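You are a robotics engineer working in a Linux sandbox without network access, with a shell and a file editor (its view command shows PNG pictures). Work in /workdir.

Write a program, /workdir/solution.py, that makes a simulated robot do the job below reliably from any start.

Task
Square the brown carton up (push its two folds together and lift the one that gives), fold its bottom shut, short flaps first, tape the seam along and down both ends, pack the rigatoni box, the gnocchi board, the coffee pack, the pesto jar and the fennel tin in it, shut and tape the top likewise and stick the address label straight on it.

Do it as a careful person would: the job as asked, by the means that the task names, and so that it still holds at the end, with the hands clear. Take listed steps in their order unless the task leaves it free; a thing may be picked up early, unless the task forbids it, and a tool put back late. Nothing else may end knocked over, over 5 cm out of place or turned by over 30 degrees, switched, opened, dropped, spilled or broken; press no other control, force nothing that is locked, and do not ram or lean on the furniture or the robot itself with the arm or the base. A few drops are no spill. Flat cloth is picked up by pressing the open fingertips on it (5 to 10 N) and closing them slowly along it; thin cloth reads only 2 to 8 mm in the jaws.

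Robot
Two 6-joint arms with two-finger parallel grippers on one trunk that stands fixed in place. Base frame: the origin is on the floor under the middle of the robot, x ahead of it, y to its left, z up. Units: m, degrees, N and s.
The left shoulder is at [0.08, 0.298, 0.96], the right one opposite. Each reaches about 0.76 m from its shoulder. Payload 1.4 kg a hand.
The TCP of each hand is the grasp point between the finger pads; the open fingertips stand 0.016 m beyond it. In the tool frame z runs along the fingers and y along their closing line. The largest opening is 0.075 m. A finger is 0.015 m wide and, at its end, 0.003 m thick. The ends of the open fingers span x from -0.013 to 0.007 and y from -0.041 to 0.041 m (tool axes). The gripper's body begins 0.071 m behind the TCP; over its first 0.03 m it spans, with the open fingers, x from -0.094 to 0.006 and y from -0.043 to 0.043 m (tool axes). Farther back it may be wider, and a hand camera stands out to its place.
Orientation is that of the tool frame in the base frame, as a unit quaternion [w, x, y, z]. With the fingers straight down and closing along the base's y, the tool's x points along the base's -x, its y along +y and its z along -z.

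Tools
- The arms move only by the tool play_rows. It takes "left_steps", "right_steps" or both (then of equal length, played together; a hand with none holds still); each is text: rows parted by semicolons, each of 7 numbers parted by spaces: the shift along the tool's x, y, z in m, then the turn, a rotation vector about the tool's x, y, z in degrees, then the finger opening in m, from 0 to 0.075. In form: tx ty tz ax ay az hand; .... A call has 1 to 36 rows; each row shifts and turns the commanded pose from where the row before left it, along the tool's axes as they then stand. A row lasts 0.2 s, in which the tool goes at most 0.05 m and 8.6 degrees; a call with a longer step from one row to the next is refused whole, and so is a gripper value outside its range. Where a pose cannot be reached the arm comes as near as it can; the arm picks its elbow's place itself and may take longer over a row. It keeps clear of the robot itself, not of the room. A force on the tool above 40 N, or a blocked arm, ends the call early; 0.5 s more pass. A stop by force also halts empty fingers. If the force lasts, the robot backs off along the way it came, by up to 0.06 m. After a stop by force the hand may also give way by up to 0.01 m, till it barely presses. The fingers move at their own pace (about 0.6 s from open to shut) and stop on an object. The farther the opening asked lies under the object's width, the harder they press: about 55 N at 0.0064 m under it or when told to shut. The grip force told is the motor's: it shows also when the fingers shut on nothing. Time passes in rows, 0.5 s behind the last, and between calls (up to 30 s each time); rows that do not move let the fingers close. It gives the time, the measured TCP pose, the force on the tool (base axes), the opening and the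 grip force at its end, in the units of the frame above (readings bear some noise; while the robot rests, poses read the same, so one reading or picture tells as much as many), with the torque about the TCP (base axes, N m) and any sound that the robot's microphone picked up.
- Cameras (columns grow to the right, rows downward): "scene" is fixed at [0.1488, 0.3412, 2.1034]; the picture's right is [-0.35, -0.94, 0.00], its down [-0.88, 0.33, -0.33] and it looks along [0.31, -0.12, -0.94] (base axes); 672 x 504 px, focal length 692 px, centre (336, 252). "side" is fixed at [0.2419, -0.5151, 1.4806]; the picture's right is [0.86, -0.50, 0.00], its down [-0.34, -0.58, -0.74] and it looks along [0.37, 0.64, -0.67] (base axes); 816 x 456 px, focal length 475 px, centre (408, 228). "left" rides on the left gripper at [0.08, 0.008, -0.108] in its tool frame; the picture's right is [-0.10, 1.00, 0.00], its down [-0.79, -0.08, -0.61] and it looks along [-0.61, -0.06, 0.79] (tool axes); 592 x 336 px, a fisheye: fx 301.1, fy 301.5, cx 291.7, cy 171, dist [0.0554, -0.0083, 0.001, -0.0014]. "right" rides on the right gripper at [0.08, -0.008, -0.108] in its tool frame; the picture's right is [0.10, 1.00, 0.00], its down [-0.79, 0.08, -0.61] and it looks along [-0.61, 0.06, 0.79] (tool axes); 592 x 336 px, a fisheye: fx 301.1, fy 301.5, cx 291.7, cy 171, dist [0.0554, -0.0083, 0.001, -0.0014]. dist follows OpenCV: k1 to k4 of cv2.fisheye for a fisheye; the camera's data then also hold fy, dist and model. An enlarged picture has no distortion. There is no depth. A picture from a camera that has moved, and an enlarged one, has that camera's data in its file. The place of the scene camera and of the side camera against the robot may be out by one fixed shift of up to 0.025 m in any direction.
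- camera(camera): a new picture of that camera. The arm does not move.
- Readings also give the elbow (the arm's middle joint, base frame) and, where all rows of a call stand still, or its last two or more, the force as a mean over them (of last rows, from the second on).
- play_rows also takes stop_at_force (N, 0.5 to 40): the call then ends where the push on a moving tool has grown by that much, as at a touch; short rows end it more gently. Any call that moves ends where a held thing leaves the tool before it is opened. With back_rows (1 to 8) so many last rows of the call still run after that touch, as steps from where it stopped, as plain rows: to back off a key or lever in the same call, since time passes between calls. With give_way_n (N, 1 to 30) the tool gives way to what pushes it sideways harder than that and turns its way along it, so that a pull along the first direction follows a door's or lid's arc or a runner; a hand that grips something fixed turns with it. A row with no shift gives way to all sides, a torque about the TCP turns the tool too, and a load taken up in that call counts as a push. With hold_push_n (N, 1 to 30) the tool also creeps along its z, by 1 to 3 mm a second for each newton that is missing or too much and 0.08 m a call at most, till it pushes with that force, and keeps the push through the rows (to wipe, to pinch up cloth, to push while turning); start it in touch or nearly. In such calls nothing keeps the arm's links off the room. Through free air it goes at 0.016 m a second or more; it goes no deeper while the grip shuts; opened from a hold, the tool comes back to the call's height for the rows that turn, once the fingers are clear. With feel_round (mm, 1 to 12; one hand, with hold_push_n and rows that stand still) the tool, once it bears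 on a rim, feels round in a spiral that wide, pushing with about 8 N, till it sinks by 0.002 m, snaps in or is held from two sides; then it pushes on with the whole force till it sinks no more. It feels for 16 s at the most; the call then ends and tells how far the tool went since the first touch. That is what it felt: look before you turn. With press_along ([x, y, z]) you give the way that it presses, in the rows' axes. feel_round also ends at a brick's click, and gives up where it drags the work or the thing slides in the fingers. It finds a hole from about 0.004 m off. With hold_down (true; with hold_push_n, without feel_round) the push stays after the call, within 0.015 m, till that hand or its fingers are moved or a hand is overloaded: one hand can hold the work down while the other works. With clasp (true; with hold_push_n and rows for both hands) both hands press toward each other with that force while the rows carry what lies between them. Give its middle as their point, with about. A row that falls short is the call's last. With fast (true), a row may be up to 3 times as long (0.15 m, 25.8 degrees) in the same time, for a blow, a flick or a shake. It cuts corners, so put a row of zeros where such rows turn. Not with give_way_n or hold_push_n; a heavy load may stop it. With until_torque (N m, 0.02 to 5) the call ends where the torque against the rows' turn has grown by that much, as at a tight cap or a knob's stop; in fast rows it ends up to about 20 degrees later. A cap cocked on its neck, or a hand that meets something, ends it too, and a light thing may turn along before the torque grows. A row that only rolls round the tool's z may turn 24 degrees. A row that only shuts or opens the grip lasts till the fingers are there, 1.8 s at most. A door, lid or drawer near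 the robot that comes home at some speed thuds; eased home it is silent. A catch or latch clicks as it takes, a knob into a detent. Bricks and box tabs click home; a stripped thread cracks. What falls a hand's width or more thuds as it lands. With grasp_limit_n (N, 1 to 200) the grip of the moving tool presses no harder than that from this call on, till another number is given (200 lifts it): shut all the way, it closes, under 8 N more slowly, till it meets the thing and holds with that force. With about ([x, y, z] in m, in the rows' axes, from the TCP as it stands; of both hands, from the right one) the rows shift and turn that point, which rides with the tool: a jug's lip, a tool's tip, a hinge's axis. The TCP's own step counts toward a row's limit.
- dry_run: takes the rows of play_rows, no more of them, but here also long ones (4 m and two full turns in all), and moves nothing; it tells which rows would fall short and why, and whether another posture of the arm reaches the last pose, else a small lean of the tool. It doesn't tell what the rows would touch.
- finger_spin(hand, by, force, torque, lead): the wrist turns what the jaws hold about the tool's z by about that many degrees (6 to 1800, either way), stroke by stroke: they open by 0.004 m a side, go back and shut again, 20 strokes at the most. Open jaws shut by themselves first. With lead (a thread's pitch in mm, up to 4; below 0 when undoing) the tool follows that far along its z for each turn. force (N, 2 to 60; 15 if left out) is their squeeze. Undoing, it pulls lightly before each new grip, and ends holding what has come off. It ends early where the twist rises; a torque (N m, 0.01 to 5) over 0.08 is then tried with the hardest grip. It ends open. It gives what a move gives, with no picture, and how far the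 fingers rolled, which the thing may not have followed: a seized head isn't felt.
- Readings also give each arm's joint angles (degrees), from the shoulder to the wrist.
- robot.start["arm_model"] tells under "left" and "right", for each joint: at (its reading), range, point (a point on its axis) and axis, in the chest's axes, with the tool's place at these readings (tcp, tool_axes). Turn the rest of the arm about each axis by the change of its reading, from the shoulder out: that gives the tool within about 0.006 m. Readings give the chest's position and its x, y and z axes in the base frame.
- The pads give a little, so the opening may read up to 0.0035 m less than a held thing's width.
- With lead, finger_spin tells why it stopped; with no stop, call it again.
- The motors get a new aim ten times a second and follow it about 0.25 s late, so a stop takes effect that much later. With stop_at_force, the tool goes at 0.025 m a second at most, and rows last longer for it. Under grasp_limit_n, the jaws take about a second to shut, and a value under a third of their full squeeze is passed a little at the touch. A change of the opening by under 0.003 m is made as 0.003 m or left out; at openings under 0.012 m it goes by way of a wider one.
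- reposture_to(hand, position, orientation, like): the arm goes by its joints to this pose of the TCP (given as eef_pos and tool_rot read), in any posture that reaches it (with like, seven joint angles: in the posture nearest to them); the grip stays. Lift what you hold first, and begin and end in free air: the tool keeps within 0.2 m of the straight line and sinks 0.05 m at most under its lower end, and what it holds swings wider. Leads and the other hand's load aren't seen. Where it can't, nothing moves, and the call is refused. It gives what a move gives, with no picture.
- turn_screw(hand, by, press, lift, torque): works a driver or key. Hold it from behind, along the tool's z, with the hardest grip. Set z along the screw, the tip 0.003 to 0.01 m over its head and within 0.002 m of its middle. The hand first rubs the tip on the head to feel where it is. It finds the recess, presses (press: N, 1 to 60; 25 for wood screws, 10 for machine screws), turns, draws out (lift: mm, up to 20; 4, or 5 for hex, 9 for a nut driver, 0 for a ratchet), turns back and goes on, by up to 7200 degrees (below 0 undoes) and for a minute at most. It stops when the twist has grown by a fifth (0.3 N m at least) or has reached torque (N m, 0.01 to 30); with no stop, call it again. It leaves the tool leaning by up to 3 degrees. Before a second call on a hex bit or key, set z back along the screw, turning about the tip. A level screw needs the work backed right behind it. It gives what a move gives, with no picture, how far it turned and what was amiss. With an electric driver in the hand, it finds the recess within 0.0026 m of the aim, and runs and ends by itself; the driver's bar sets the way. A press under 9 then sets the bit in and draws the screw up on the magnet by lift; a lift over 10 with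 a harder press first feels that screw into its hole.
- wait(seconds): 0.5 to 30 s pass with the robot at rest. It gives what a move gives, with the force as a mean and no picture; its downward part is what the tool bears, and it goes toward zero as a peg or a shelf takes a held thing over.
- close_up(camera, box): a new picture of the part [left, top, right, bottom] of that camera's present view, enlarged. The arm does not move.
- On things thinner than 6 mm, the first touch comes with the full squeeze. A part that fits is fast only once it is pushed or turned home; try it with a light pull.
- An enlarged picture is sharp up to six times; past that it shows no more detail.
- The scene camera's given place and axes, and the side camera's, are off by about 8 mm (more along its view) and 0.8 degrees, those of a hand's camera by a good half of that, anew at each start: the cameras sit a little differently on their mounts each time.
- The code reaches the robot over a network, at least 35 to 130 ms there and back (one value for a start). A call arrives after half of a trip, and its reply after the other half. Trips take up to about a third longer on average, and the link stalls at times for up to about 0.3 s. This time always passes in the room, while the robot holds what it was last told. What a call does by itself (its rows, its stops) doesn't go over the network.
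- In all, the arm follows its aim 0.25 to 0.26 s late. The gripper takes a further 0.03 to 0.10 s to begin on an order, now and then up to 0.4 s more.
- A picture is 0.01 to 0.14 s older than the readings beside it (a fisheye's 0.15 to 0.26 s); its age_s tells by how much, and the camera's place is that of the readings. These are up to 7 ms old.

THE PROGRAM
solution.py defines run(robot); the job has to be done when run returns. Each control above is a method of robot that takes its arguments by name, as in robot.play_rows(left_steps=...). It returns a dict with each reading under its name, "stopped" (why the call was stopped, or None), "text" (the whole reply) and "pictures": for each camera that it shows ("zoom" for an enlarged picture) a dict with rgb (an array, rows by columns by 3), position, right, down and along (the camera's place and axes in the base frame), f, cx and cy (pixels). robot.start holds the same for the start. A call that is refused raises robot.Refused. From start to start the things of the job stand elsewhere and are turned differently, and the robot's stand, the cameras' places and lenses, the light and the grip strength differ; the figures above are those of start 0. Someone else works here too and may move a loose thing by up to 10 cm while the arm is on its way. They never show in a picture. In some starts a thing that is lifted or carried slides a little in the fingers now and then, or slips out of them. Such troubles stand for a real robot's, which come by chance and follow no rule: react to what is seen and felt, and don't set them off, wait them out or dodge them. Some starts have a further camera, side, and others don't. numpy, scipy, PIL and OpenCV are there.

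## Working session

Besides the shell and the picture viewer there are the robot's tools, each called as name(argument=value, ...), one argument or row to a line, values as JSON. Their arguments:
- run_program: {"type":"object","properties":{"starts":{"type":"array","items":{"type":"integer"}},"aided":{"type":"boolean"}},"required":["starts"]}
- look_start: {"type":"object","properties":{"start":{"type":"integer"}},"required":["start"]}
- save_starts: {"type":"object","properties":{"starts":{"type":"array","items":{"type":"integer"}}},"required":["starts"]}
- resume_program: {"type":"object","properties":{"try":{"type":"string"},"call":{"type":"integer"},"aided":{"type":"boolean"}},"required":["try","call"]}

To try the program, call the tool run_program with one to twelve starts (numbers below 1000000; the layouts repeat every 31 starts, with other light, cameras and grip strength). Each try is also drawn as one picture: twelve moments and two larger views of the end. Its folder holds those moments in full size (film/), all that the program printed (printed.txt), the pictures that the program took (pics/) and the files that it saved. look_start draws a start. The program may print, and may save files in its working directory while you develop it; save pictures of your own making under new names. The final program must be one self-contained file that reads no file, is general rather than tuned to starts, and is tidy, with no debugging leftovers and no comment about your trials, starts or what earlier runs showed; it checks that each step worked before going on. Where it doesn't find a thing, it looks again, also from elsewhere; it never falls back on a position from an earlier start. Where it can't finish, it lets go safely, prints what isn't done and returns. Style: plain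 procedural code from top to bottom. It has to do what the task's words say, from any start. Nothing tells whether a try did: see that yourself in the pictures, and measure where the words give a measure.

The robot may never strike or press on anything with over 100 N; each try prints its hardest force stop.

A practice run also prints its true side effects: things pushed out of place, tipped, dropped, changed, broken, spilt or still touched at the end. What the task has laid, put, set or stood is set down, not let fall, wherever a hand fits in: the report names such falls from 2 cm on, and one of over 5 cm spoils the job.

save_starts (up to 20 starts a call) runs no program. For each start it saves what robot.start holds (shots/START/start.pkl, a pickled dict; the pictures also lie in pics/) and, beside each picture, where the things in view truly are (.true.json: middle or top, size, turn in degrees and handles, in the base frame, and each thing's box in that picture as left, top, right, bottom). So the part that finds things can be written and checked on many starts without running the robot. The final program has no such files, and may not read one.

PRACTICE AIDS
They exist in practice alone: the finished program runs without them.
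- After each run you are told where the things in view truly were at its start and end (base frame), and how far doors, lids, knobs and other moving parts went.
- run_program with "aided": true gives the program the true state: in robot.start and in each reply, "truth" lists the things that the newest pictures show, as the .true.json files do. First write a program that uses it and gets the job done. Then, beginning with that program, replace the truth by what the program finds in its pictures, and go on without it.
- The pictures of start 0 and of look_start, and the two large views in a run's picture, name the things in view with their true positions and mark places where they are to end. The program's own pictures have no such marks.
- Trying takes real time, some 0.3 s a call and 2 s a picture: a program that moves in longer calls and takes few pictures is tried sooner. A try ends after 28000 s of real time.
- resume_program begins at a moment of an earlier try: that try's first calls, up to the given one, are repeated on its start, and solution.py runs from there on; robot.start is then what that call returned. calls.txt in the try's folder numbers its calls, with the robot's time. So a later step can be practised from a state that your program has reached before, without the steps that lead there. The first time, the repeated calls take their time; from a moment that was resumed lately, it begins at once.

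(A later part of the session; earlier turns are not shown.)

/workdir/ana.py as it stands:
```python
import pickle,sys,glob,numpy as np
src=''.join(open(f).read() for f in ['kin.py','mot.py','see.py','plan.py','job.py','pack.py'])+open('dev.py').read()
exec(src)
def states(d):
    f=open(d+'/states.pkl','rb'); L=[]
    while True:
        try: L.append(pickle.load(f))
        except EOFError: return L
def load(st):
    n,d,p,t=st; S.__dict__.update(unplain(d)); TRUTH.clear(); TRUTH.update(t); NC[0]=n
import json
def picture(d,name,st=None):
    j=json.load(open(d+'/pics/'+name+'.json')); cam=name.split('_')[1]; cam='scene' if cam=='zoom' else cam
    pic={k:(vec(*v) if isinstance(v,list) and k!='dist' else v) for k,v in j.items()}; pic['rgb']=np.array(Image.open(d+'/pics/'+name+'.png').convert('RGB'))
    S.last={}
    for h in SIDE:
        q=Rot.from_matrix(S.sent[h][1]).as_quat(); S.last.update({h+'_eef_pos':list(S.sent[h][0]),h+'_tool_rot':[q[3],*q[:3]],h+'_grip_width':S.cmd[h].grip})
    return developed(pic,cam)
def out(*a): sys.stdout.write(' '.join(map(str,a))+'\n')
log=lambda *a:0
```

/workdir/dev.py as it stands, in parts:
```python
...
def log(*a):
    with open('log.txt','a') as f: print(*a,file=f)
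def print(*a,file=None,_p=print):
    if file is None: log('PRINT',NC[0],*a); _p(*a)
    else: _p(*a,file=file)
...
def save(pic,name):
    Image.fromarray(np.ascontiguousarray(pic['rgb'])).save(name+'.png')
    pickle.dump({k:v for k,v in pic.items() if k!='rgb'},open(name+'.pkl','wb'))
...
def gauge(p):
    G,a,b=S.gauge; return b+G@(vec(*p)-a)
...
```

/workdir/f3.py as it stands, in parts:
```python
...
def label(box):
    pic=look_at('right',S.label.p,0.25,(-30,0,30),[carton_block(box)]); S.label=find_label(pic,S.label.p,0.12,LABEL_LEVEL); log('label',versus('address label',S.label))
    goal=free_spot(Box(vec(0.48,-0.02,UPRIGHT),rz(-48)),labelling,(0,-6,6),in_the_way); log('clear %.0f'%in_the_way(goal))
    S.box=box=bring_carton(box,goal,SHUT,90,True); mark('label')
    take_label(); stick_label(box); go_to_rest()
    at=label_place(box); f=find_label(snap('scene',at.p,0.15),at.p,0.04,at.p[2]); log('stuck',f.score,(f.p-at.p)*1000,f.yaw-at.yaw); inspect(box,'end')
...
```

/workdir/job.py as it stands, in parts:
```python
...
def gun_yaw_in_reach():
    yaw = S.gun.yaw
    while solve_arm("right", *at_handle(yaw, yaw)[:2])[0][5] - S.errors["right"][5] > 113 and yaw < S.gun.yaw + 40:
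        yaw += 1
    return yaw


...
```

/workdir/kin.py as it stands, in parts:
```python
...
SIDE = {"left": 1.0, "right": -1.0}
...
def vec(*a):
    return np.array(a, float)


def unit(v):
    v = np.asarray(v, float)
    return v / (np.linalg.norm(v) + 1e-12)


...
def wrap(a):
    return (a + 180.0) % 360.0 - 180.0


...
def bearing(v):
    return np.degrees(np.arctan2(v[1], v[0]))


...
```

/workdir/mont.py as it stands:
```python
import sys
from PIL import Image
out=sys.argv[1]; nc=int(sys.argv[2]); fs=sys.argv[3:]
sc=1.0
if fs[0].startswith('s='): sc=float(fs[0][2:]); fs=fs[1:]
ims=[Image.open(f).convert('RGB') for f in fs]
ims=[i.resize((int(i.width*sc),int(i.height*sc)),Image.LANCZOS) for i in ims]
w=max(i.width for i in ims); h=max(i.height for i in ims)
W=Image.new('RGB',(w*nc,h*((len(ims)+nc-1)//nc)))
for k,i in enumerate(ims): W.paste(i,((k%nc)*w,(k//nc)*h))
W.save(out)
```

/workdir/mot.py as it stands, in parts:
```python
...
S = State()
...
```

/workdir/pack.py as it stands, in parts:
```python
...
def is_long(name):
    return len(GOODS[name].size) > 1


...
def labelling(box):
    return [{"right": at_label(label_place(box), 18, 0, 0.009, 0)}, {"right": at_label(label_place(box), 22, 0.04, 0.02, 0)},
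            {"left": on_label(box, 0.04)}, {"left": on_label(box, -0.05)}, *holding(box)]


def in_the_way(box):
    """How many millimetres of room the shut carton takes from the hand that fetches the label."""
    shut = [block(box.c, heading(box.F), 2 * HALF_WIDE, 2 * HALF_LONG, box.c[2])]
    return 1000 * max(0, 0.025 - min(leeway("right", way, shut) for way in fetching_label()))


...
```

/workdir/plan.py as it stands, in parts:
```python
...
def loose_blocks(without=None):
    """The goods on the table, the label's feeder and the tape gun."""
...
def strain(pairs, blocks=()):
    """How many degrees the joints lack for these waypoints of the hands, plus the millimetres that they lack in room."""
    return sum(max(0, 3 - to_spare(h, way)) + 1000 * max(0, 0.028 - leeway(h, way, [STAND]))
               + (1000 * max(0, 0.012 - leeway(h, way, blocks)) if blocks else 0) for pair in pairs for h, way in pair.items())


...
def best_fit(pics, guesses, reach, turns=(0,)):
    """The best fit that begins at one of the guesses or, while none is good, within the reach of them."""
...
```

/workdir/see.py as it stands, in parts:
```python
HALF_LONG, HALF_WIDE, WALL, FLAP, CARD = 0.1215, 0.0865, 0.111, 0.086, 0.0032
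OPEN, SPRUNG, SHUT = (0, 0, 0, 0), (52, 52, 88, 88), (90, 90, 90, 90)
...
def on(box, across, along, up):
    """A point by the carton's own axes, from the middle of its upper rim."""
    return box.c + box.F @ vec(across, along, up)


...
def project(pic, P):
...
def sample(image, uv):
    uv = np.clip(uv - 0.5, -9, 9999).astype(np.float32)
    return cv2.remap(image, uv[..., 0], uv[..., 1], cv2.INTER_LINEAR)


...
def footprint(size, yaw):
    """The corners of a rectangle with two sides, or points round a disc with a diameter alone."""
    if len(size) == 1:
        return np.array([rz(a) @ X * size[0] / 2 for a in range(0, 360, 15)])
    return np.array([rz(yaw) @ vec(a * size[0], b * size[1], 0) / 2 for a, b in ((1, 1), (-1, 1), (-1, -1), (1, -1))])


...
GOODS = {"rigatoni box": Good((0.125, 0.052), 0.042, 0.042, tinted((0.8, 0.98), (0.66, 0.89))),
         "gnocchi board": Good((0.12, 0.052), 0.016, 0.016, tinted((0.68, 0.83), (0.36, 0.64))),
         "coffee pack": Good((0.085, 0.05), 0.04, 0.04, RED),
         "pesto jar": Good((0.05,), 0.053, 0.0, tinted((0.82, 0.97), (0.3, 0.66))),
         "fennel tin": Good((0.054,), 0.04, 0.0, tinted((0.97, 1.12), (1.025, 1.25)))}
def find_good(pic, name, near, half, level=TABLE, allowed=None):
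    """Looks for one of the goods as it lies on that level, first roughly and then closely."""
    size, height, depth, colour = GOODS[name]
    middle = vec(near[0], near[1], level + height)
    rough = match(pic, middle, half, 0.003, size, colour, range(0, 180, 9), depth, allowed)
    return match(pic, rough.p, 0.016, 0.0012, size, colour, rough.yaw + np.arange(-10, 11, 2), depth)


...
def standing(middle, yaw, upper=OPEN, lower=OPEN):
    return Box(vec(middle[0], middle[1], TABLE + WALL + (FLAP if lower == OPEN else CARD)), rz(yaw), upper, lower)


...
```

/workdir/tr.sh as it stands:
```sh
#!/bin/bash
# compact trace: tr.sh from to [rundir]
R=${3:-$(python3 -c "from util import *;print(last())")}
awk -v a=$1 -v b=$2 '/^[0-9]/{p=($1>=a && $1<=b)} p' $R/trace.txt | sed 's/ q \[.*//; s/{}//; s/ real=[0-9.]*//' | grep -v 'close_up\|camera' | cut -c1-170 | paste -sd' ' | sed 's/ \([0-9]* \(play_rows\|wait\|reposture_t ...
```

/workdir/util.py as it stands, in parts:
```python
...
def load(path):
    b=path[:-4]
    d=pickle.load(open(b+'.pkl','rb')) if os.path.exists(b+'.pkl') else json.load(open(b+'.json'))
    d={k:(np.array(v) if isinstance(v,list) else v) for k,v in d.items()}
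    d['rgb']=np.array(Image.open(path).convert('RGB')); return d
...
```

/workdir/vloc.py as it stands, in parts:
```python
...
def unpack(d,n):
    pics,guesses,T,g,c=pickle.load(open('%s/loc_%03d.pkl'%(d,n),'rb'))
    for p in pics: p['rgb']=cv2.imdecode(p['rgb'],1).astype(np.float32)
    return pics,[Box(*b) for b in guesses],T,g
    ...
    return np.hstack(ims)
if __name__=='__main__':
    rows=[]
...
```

View /workdir/v/m.png

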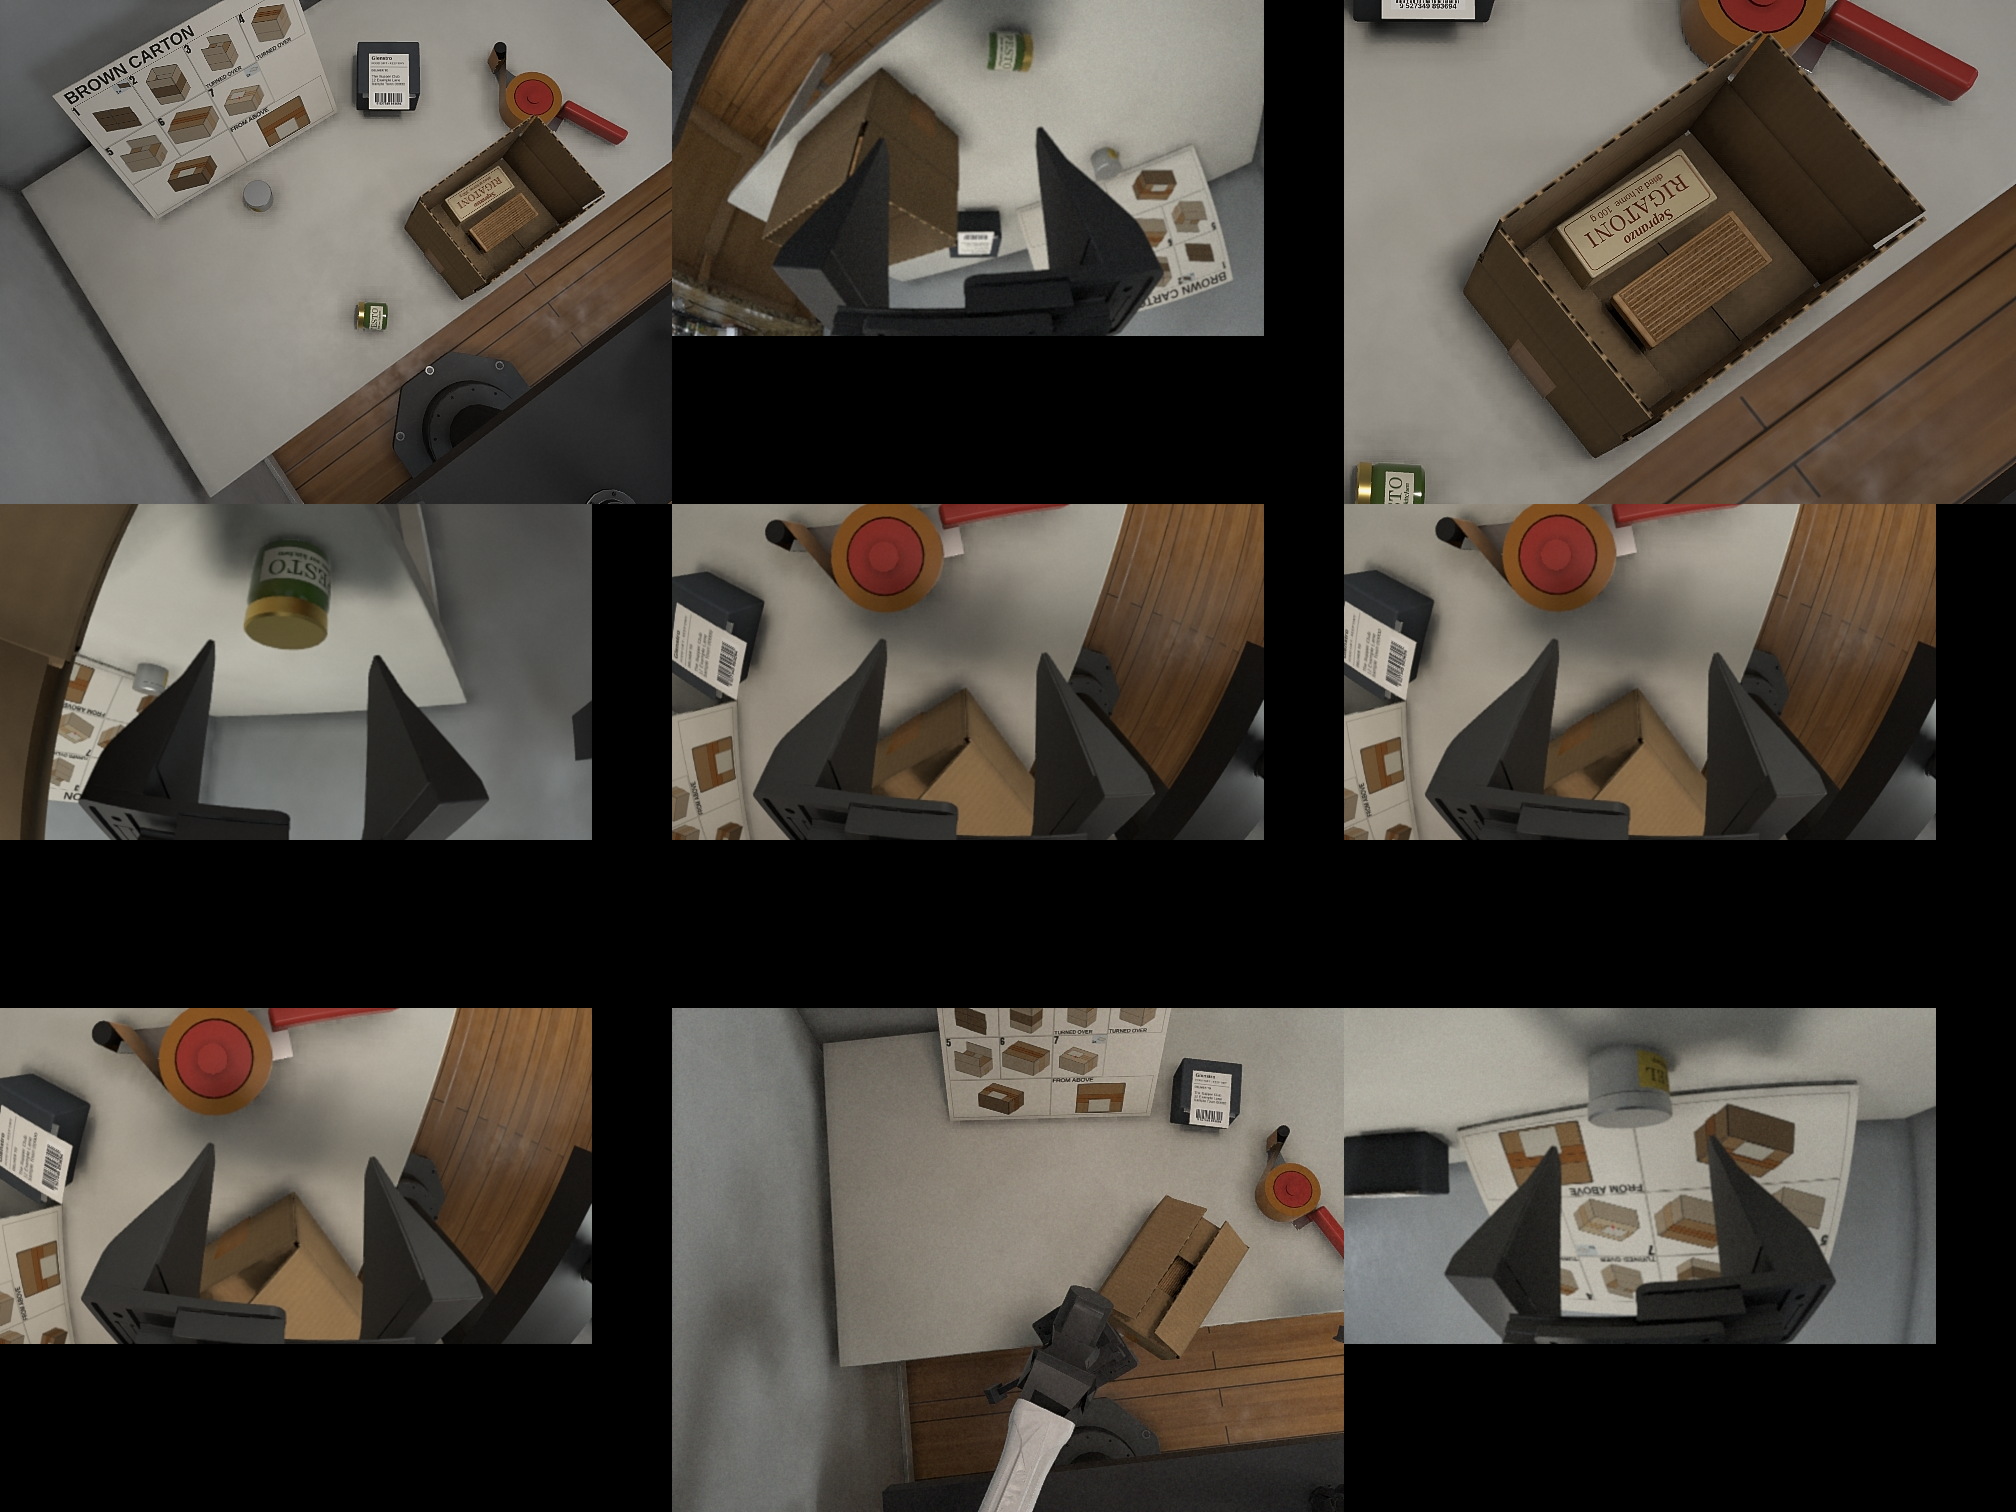

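```bash
cd /workdir; export OMP_NUM_THREADS=1; ./tr.sh 519 541 runs/060_start22 | cut -c1-215 | grep -v "^5\(2[5-9]\|3[1-6]\)"; grep -a "!!" runs/060_start22/trace.txt | grep -a "body" | cut -c1-420;  grep -a -A2 "^52[34] " runs/060_start22/trace.txt | grep -ao ' q \[.*' | paste -sd' '; ls runs/060_start28/pics | grep png | tail -24 | paste -sd' '
```

```text
519 t=981.0 l cmd [0.323 -0.001 0.914] err [1 -1 -1] rot [-0 0 -1] F [-0 -1 2] w 0.0000 r cmd [0.583 -0.22 0.914] err [-0 0 -2] rot [-1 -8 -1] F [8 -2 0] w 0.0000
520 t=982.6 l cmd [0.343 -0.017 0.814] err [1 2 -2] rot [0 0 0] F [-0 5 2] w 0.0000 r cmd [0.564 -0.204 0.814] err [-1 1 2] rot [0 -3 -0] F [8 -2 -0] w 0.0000
521 t=985.1 l cmd [0.359 -0.03 0.814] err [3 1 1] rot [0 -0 0] ff [8 -7 0] F [-7 9 1] w 0.0000 r cmd [0.548 -0.19 0.814] err [0 3 -0] rot [1 0 -0] ff [-8 7 0] F [-5 -3 -1] w 0.0000
522 t=992.4 l cmd [0.54 0.133 0.814] err [1 -1 -3] rot [1 1 0] ff [-9 -6 0] F [-4 3 -1] w 0.0000 r cmd [0.34 -0.013 0.814] err [5 -3 4] rot [-1 -1 -1] ff [9 6 0] F [-6 -12 0] w 0.0000
523 t=993.3 l cmd [0.54 0.133 0.812] err [1 -1 -1] rot [0 1 0] ff [-9 -6 0] F [4 5 2] w 0.0000 r cmd [0.34 -0.013 0.812] err [5 -2 4] rot [-1 -1 -1] ff [9 6 0] F [-6 -7 4] w 0.0000
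524 t=995.2 l cmd [0.561 0.148 0.814] err [4 1 -0] rot [1 0 0] F [-11 -1 1] w 0.0000 r cmd [0.319 -0.028 0.814] err [4 3 -3] rot [-0 -0 0] F [2 3 -2] w 0.0000  ["right hand out of reach, approached as far as the arm
530 t=1003.9 r cmd [0.271 -0.014 0.998] err [52 -11 -186] rot [0 -0 -0] F [1 -1 -1] w 0.0150  ["right hand out of reach, approached as far as the arm can: row 1 (row 1: the arm would meet the robot's body; short by 
538 t=1017.3 r cmd [0.626 -0.129 0.915] err [-0 2 1] rot [-13 9 8] F [2 1 1] w 0.0305
539 t=1019.3 r cmd [0.651 -0.146 0.815] err [4 -1 9] rot [1 -1 0] F [4 1 6] w 0.0305  ['the right forearm leant on something, up to 13 N']
540 t=1021.0 r cmd [0.683 -0.169 0.815] err [-0 -0 2] rot [0 0 -0] F [-4 -1 3] w 0.0305  ['the right forearm leant on something, up to 14 N']
541 t=1022.6 {'grasp_limit_n': 200} r cmd [0.683 -0.169 0.815] err [-0 -0 1] rot [0 -0 -0] F [-2 -0 1] w 0.0000
    !! None ["right hand out of reach, approached as far as the arm can: row 6 (row 6: the arm would meet the robot's body; short by 0.004 m and 0.0 degrees)"]
    !! None ["right hand out of reach, approached as far as the arm can: row 1 (row 1: the arm would meet the robot's body; short by 0.013 m and 0.0 degrees)"]
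 q [4.8, 61.7, 0.0, 57.2, 55.4, 35.5, -62.6]  q [60.5, 23.9, 0.0, 121.3, 14.7, 135.9, 96.1]  q [2.7, 70.8, 0.0, 38.3, 67.7, 35.6, -66.5]  q [62.3, 21.0, 0.0, 126.5, 14.0, 134.9, 98.4]
571_right.png 572_left.png 573_right.png 574_zoom.png 576_scene.png 578_right.png 580_right.png 582_zoom.png 583_left.png 584_right.png 593_zoom.png 594_left.png 595_right.png 600_zoom.png 602_zoom.png 603_zoom.png 606_zoom.png 608_zoom.png 612_zoom.png 614_zoom.png 621_zoom.png 623_left.png 624_right.png 625_zoom.png
```

```bash
cd /workdir; export OMP_NUM_THREADS=1; python3 - <<'E'
import json,glob
f=sorted(glob.glob('shots/0/pics/*scene.true.json'))[0]
j=json.load(open(f)); j=j if isinstance(j,list) else list(j.values())[0]
for t in j: print({k:v for k,v in t.items() if k not in('box',)}.__repr__()[:210])
E
python3 mont.py v/m.png 2 s=1.0 runs/060_start28/pics/{578_right,580_right}.png; python3 - <<'E'
from PIL import Image
a=Image.open('/workdir/runs/060_start28/film.png'); print(a.size)
E
```

```text
(1280, 1000)Traceback (most recent call last):
  File "<stdin>", line 4, in <module>
TypeError: 'float' object is not iterable
```

View /workdir/v/m.png

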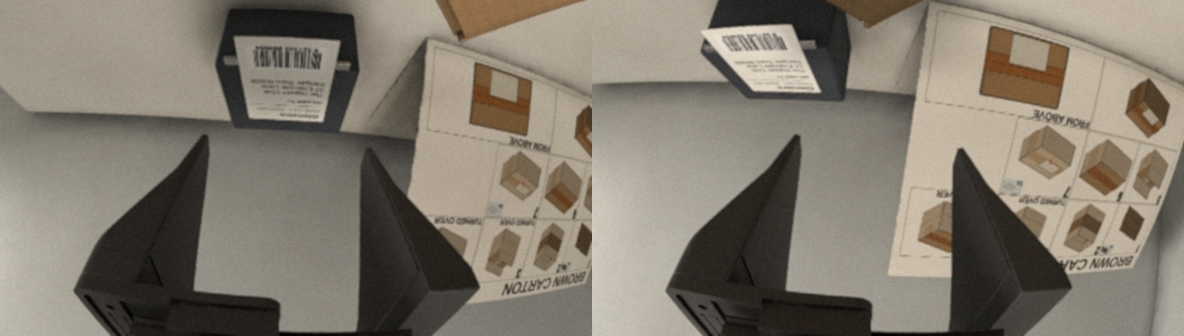

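View /workdir/runs/060_start28/film.png

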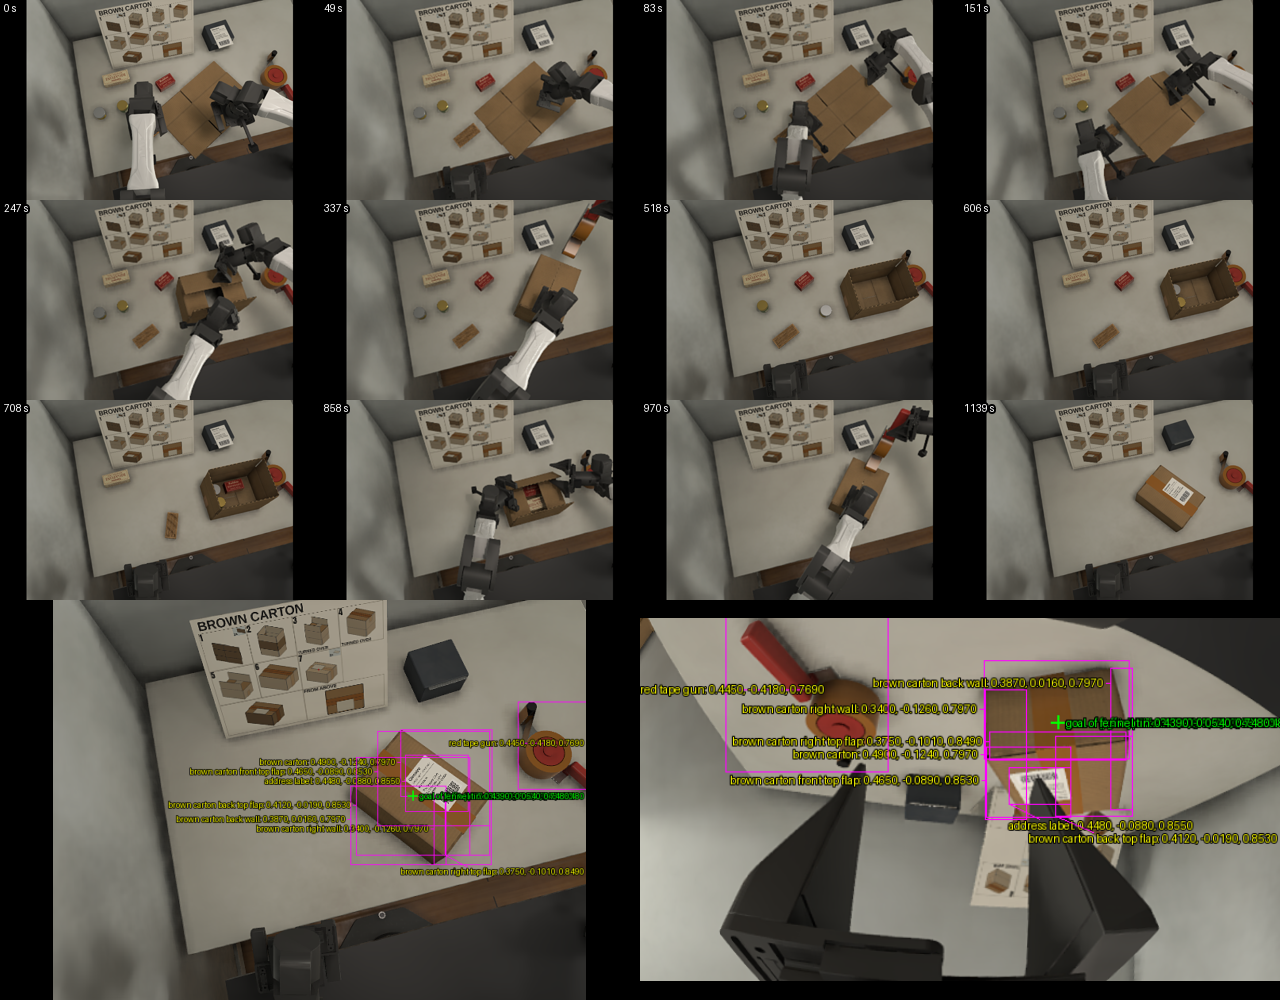

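```bash
cd /workdir; export OMP_NUM_THREADS=1; cat > vtape.py <<'E'
exec(open('vloc.py').read().split("if __name__")[0])
def strip(pics,box):
    ac=np.arange(-0.085,0.085,0.001); ims=[]
    for pic,rows in ((pics[2],[(-HALF_LONG-0.002,u) for u in np.arange(-0.11,0,0.001)]),(pics[0],[(a,CARD) for a in np.arange(-0.122,0.122,0.002)]),(pics[1],[(HALF_LONG+0.002,u) for u in np.arange(0,-0.11,-0.001)])):
        P=np.array([[on(box,a,*r) for a in ac] for r in rows]); im=sample(pic['rgb'],project(pic,P)); im=np.clip(im*150/np.median(im[...,0]),0,255)
        if pic is not pics[0]:
            for k,r in enumerate(rows):
                if round(-r[1]*1000)%10==0: im[k,:(16 if round(-r[1]*1000)%50==0 else 7)]=255
        ims+= [im,np.zeros((2,len(ac),3))]
    return np.pad(np.vstack(ims),((14,0),(0,4),(0,0))).astype(np.uint8)
if __name__=='__main__':
    cols=[]
    for a in sys.argv[1:]:
        d,n=a.split(':'); d='runs/'+d; pics,G,T,S.gauge=unpack(d,int(n)); S.edge=0.2
        fit=best_fit(pics,G,0.06); im=strip(pics,fit.box).copy(); cv2.putText(im,a.split('start')[1],(2,11),0,0.4,(255,255,255)); cols.append(im)
    cols+=[cols[0]*0]*(-len(cols)%min(len(cols),12)); k=min(len(cols),12)
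    Image.fromarray(np.vstack([np.hstack(cols[i:i+k]) for i in range(0,len(cols),k)])).save('v/m.png')
E
python3 vtape.py 060_start0:217 060_start3:205 060_start5:206 060_start7:215 060_start9:206 060_start14:203 060_start22:205 060_start28:231
```

```text
(no output)
```

View /workdir/v/m.png

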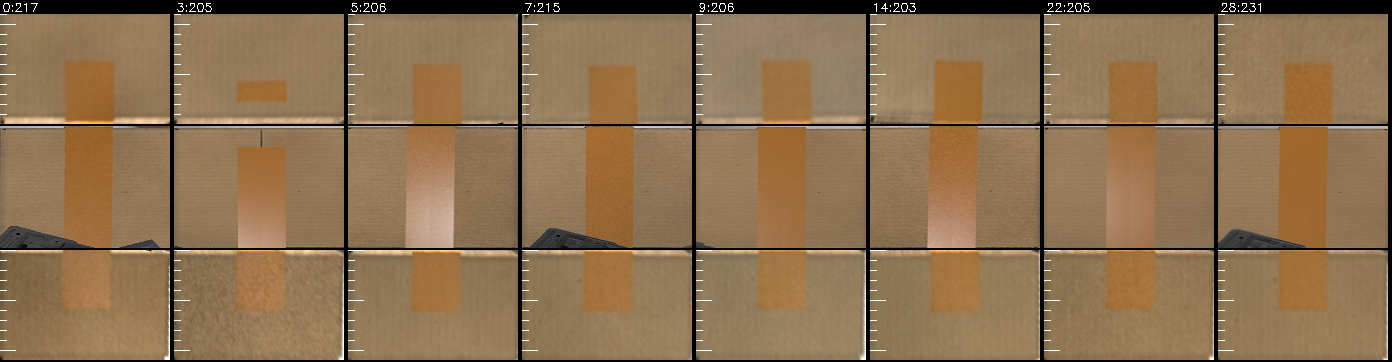

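```bash
cd /workdir; export OMP_NUM_THREADS=1; cat >> ana.py <<'E'
def picmap(d):
    calls=[l.split() for l in open(d+'/calls.txt')]; n=[int(c[0]) for c in calls if c[-1] in('camera','close_up')]
    names=sorted(f.split('/')[-1][:-4] for f in glob.glob(d+'/pics/*.png') if not f.split('/')[-1].startswith('000'))
    names.sort(key=lambda s:int(s.split('_')[0])); return dict(zip(n,names))
E
cat > vhov.py <<'E'
exec(open('ana.py').read())
ims=[]
for d in sys.argv[1:]:
    d='runs/'+d; M=picmap(d); St={s[0]:s for s in states(d)}; line=[]
    for n,name in M.items():
        h=name.split('_')[1]
        if h not in SIDE or n-1 not in St: continue
        load(St[n-1]); way=S.cmd[h]; p=way.p+0.07*way.R@Z
        near=[g for g,at in S.goods.items() if np.linalg.norm((at.p-p)[:2])<0.05 and p[2]<0.79]
        if not near or way.grip<0.07: continue
        g=near[0]; at=S.goods[g]; pic=picture(d,name); seen=find_good(pic,g,at.p,0.03)
        y=unit((way.R@Y)*vec(1,1,0)); e=(seen.p-at.p)*1000
        t='%s %s %.1f al%.0f ac%.0f'%(h[0],g[:3],seen.score,e@np.cross(y,Z),e@y)+(' y%.0f'%(wrap(2*(seen.yaw-at.yaw))/2) if is_long(g) else ''); line.append(t)
        if np.linalg.norm(e)>8.5 or seen.score<1.1:
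            im=np.clip(pic['rgb'],0,255).astype(np.uint8).copy()
            for f,c in ((at,(255,0,0)),(seen,(0,255,0))): cv2.polylines(im,[project(pic,f.p+footprint(GOODS[g].size,f.yaw)).astype(np.int32)],True,c)
            im=im[:190,130:460].copy(); cv2.putText(im,t,(2,180),0,0.5,(255,255,0)); ims.append(im)
    out(d[5:],'; '.join(line))
ims=ims[:18]; ims+=[ims[0]*0]*(-len(ims)%6); Image.fromarray(np.vstack([np.hstack(ims[i:i+6]) for i in range(0,len(ims),6)])).save('v/m.png')
E
python3 vhov.py 060_start{3,5,14,22,28}
```

```text
060_start3 l rig 1.3 al-6 ac-6 y0; r rig 1.4 al5 ac8 y2; l cof 1.5 al1 ac12 y0; r cof 1.3 al4 ac8 y0; l gno 1.4 al-4 ac5 y0; r gno 1.3 al16 ac4 y-2; r gno 1.3 al22 ac4 y2; l pes 1.7 al-11 ac1; r pes 1.7 al0 ac-5; l fen 0.7 al-15 ac3; l fen 0.6 al-17 ac1; r fen 1.4 al14 ac-1
060_start5 r pes 1.5 al2 ac1; l rig 1.4 al-5 ac0 y0; r rig 1.2 al0 ac3 y0; l fen 1.4 al-3 ac-0; r fen 1.6 al2 ac-2; l cof 1.7 al-3 ac1 y0
060_start14 l rig 1.4 al-0 ac1 y0; r rig 1.3 al-4 ac-2 y2; l pes 1.5 al-3 ac1; r pes 1.5 al-7 ac-5; l fen 1.0 al-6 ac6; r fen 1.6 al-3 ac-1; l cof 1.5 al-4 ac-3 y2; r cof 1.3 al-2 ac1 y0; l gno 1.5 al-9 ac2 y0; r gno 1.3 al-4 ac-1 y0
060_start22 l pes 1.7 al-6 ac3; r pes 1.6 al-1 ac-6; l fen 1.6 al-2 ac2; r fen 1.7 al-2 ac-2; l cof 1.0 al-29 ac-34 y10; l cof 1.7 al0 ac3 y1; r cof 1.3 al-2 ac4 y2; l gno 1.6 al0 ac2 y0; r gno 1.4 al1 ac2 y0; l rig 1.6 al1 ac1 y-1; r rig 1.3 al-1 ac3 y0
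060_start28 l fen 0.9 al-5 ac3; r fen 1.3 al3 ac-6; l pes 1.7 al-3 ac3; r pes 1.6 al5 ac-5; l cof 1.7 al-0 ac1 y0; r cof 1.2 al-2 ac4 y2; l gno 1.5 al-2 ac0 y0; r gno 1.3 al-2 ac4 y2; r gno 1.4 al0 ac5 y2; l rig 1.6 al3 ac-1 y-2; r rig 1.2 al13 ac4 y2
```

View /workdir/v/m.png

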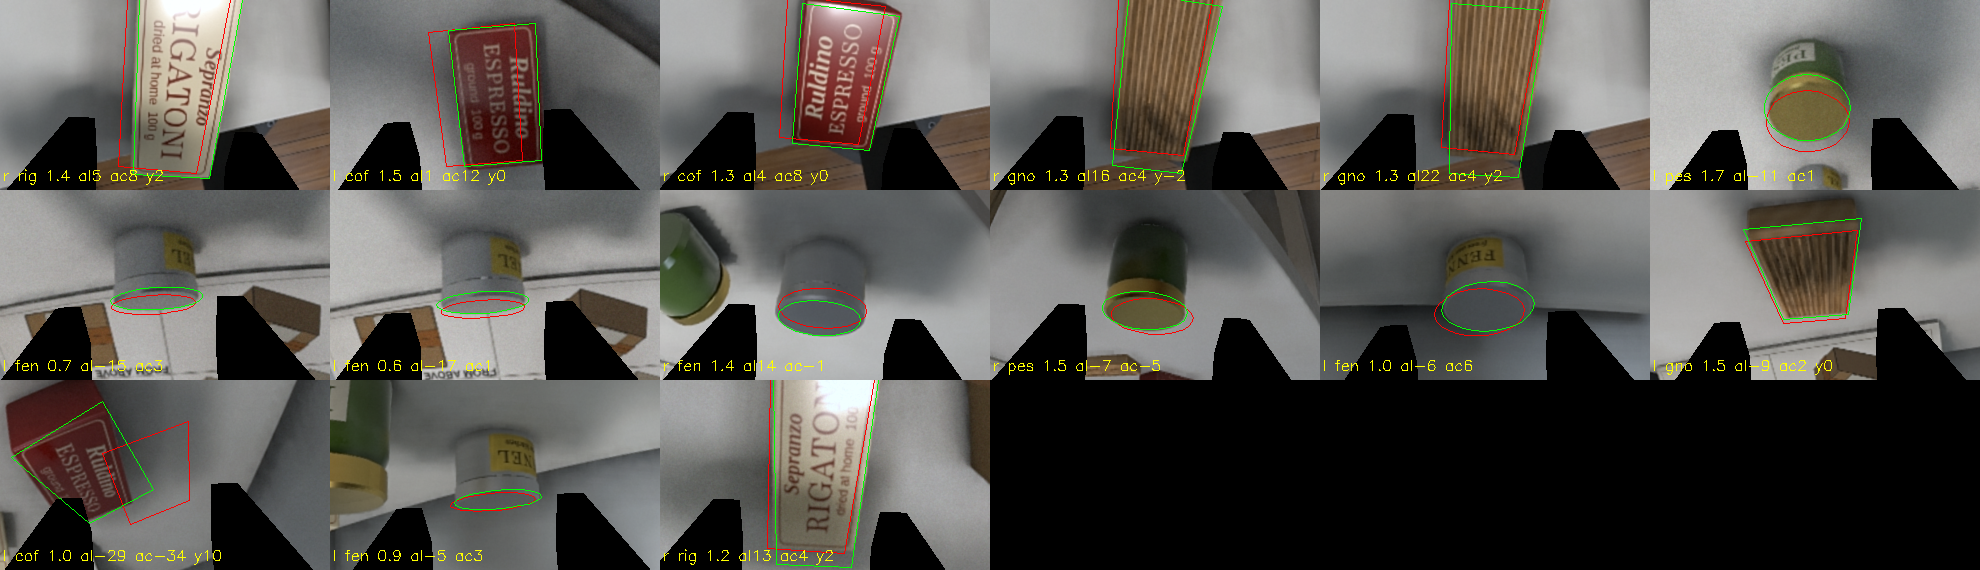

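```bash
cd /workdir; export OMP_NUM_THREADS=1; cat > t.py <<'E'
exec(open('ana.py').read())
for s in (0,3,5,7,9,14,22,28):
    d='runs/060_start%d'%s; r=[]
    load(pickle.load(open(d+'/mark_s0.pkl','rb'))); g0=TRUTH['red tape gun']; L=TRUTH['address label']
    lab=S.label and ((S.label.p-gauge(L['centre']))*1000).round(0), S.label and round(S.label.score,2), S.label and round(wrap(2*(S.label.yaw-L['yaw']-bearing(S.gauge[0]@X)-90))/2,1)
    load(pickle.load(open(d+'/mark_s4.pkl','rb'))); g1=TRUTH['red tape gun']
    out(s,'edge %.2f'%S.edge,'gun',S.gun.p[:2],'yaw %.0f held %.0f'%(S.gun.yaw,gun_yaw_in_reach()),'drift',((vec(*g1['centre'])-g0['centre'])*1000).round(0)[:2],round(g1['yaw']-g0['yaw']),'label',S.label.p[:2] if S.label else None,S.label and round(S.label.yaw),*lab)
load(pickle.load(open('runs/060_start22/mark_s8.pkl','rb')))
for hd in (10,0,-15,-30,-48):
    out('heading',hd,'y: -.12..0.2')
    for x in (0.42,0.46,0.5,0.54):
        out(' ',x,' '.join('%3.0f/%-3.0f'%(strain(labelling(b),loose_blocks()),in_the_way(b)) for b in [standing((x,y),hd,SHUT,SHUT) for y in np.arange(-0.12,0.21,0.04)]))
E
python3 t.py
```

```text
0 edge 0.33 gun [ 0.574 -0.365] yaw 9 held 42 drift [7. 3.] 15 label [ 0.733 -0.2  ] 0 [ 1. -0.  0.] 1.67 0.2
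3 edge 0.32 gun [ 0.568 -0.411] yaw 8 held 38 drift [14.  3.] 13 label [ 0.753 -0.173] -36 [-0. -1.  0.] 1.76 -0.3
5 edge 0.17 gun [ 0.417 -0.453] yaw 11 held 14 drift [ 0. -2.] 2 label [ 0.706 -0.27 ] 30 [ 2. -2.  0.] 1.56 0.1
7 edge 0.21 gun [ 0.466 -0.507] yaw 8 held 15 drift [ 3. -3.] 5 label [ 0.656 -0.373] -18 [1. 2. 0.] 1.65 -0.1
9 edge 0.22 gun [ 0.476 -0.46 ] yaw 9 held 24 drift [ 4. -7.] 10 label [ 0.631 -0.3  ] 0 [ 2. -0.  0.] 1.62 0.2
14 edge 0.37 gun [ 0.627 -0.409] yaw 10 held 40 drift [5. 4.] 17 label [ 0.811 -0.259] -14 [3. 1. 0.] 1.67 0.7
22 edge 0.22 gun [ 0.474 -0.409] yaw 11 held 28 drift [ 1. -2.] 12 label [ 0.722 -0.193] -35 [ 1. -3.  0.] 1.67 -1.0
28 edge 0.22 gun [ 0.471 -0.407] yaw 10 held 27 drift [ 8. -1.] 12 label [ 0.715 -0.213] 4 [5. 2. 0.] 1.62 -0.0
heading 10 y: -.12..0.2
  0.42  81/78   22/78    0/78    0/70    0/57    0/18    0/0     0/0     0/0  
  0.46 153/83  100/83   43/83   19/77    7/64    0/25    1/7    18/0    51/0  
  0.5 257/93  202/85  151/84  106/83   93/68   88/50   92/27  106/0   127/0  
  0.54 393/93  306/93  259/93  215/83  177/68  171/65  174/34  185/0   204/0  
heading 0 y: -.12..0.2
  0.42  28/78    0/78    0/78    0/68    0/66    0/26    0/0     0/0     0/0  
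  0.46  48/83   16/83    0/83    0/83    0/66    0/26    0/0     0/0     0/0  
  0.5 119/93   56/88    0/84    0/83    0/66    0/34    0/33    0/0     5/0  
  0.54 249/93  158/93  102/93   46/83   37/66   37/65   47/42   65/2    90/0  
heading -15 y: -.12..0.2
  0.42   0/78    0/78    0/78    0/73    0/57    0/42    0/4     0/0     0/0  
  0.46  22/83    0/83    0/81    0/70    0/68    0/37    0/0     0/0     0/0  
  0.5  45/93   14/85    0/83    0/83    0/66    0/27    0/4     0/0     0/0  
  0.54  94/93   40/93    7/86    0/81    0/64    0/53    0/43    0/19    0/0  
heading -30 y: -.12..0.2
  0.42   0/78    0/78    0/78    0/68    0/47    0/22    0/0     0/0     0/0  
  0.46   0/83    0/83    0/78    0/72    0/68    0/50    0/13    0/0     0/0  
  0.5  23/90    0/83    0/83    0/83    0/68    0/38    0/4     0/0     0/0  
  0.54  76/93   20/93    0/84    0/83    0/59    0/39    0/19    0/0     0/0  
heading -48 y: -.12..0.2
  0.42   4/83    4/78    4/72    4/49    4/37    4/10    4/0     4/0     4/0  
  0.46   0/84    0/83    0/78    0/69    0/47    0/20    0/0     0/0     5/0  
  0.5   0/87    0/83    0/83    0/68    0/68    0/43    2/9    28/0    47/0  
  0.54 102/93   43/93   21/83   22/83   27/63   36/36   49/4    65/0    83/0  
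```

```bash
cd /workdir; export OMP_NUM_THREADS=1; cat > t.py <<'E'
exec(open('vloc.py').read().split("if __name__")[0])
def tape_marks(pic, box, places):
    P = np.array([[on(box, across, *place) for across in np.arange(-0.049, 0.05, 0.002)] for place in places])
    colours = np.log(sample(cv2.GaussianBlur(pic["rgb"], (0, 0), 1), project(pic, P)) + 10)
    change = colours[:, 18:32].mean(1) - (colours[:, :8].mean(1) + colours[:, -8:].mean(1)) / 2
    return np.linalg.norm(change - 0.75 * change.mean(1, keepdims=True), axis=1)
for a in '060_start0:217 060_start3:205 060_start5:206 060_start7:215 060_start9:206 060_start14:203 060_start22:205 060_start28:231'.split():
    d,n=a.split(':'); pics,G,T,S.gauge=unpack('runs/'+d,int(n)); box=best_fit(pics,G,0.06).box
    f=lambda v:' '.join('%2.0f'%(100*x) for x in v)
    out(a[9:].ljust(7),'|'.join([f(tape_marks(pics[k],box,[(s*(HALF_LONG+.002),-u) for u in (.01,.02,.03,.04,.08,.09,.1)])) for k,s in((2,-1),(1,1))]+[f(tape_marks(pics[0],box,[(al,CARD) for al in np.linspace(-.11,.11,12)]))]))
E
python3 t.py; cat dry2.py | head -70
```

```text
0:217   37 36 35 35  2  2  1|12 11 11 12  2  1  1|51 47 45 43 41 40 37 34 32 30 32 31
3:205    1  3 37 35  1  1  1|17 17 15 16  2  2  2| 1  2 37 34 30 26 21 15 11  8 10 14
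5:206   29 28 28 28  1  0  0|25 26 25 26  1  1  0|26 20 15 10  7  8 12 17 19 22 23 22
7:215   33 32 31 32  1  0  0|26 25 25 25  1  1  1|45 44 42 42 40 40 39 38 38 36 50  6
9:206   33 34 33 34  1  0  0|25 25 24 24  1  1  1|43 41 39 36 34 31 28 25 23 20 18 17
14:203  49 47 45 45  1  1  0|25 25 23 24  1  1  1|42 38 33 29 25 21 17 11  9 10 13 16
22:205  32 32 31 32  1  1  0|26 24 25 24  1  1  1|30 25 21 17 13 10  9  8  8  8  9 11
28:231  42 41 40 42  1  0  0|29 28 27 28  1  1  1|48 47 46 45 43 42 41 40 38 37 38 46
def find_goods(names): G['go_to_rest'](); return list(names)
def find_label(pic,p,half,level):
    if level>0.83: return G['Find'](p,42,2)
    return G['Find'](vec(*lab['centre']),G['wrap'](2*lab['yaw']+180)/2,2 if half!=0.01 else 0)
G.update(find_goods=find_goods,fit_carton=lambda p,b:G['Fit'](1,b,0),find_good=lambda pic,n,p,*a,**k:G['Find'](p,0,2),packed=lambda p:0,versus=lambda *a:'',shot=lambda *a,**k:0,
  find_label=find_label,find_handle=lambda pic,p:G['Find'](p,0,2),
  width=lambda h:{'take_good':0.05,'take_label':0}.get(sys._getframe(1).f_code.co_name,0.022))
_c=G['call']
def call(*a,**k): r=_c(*a,**k); S.snapped=True; return r
G['call']=call
G['pose']=lambda h:S.cmd[h][:2] if hasattr(S,'cmd') else G['read_pose'](h)
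```

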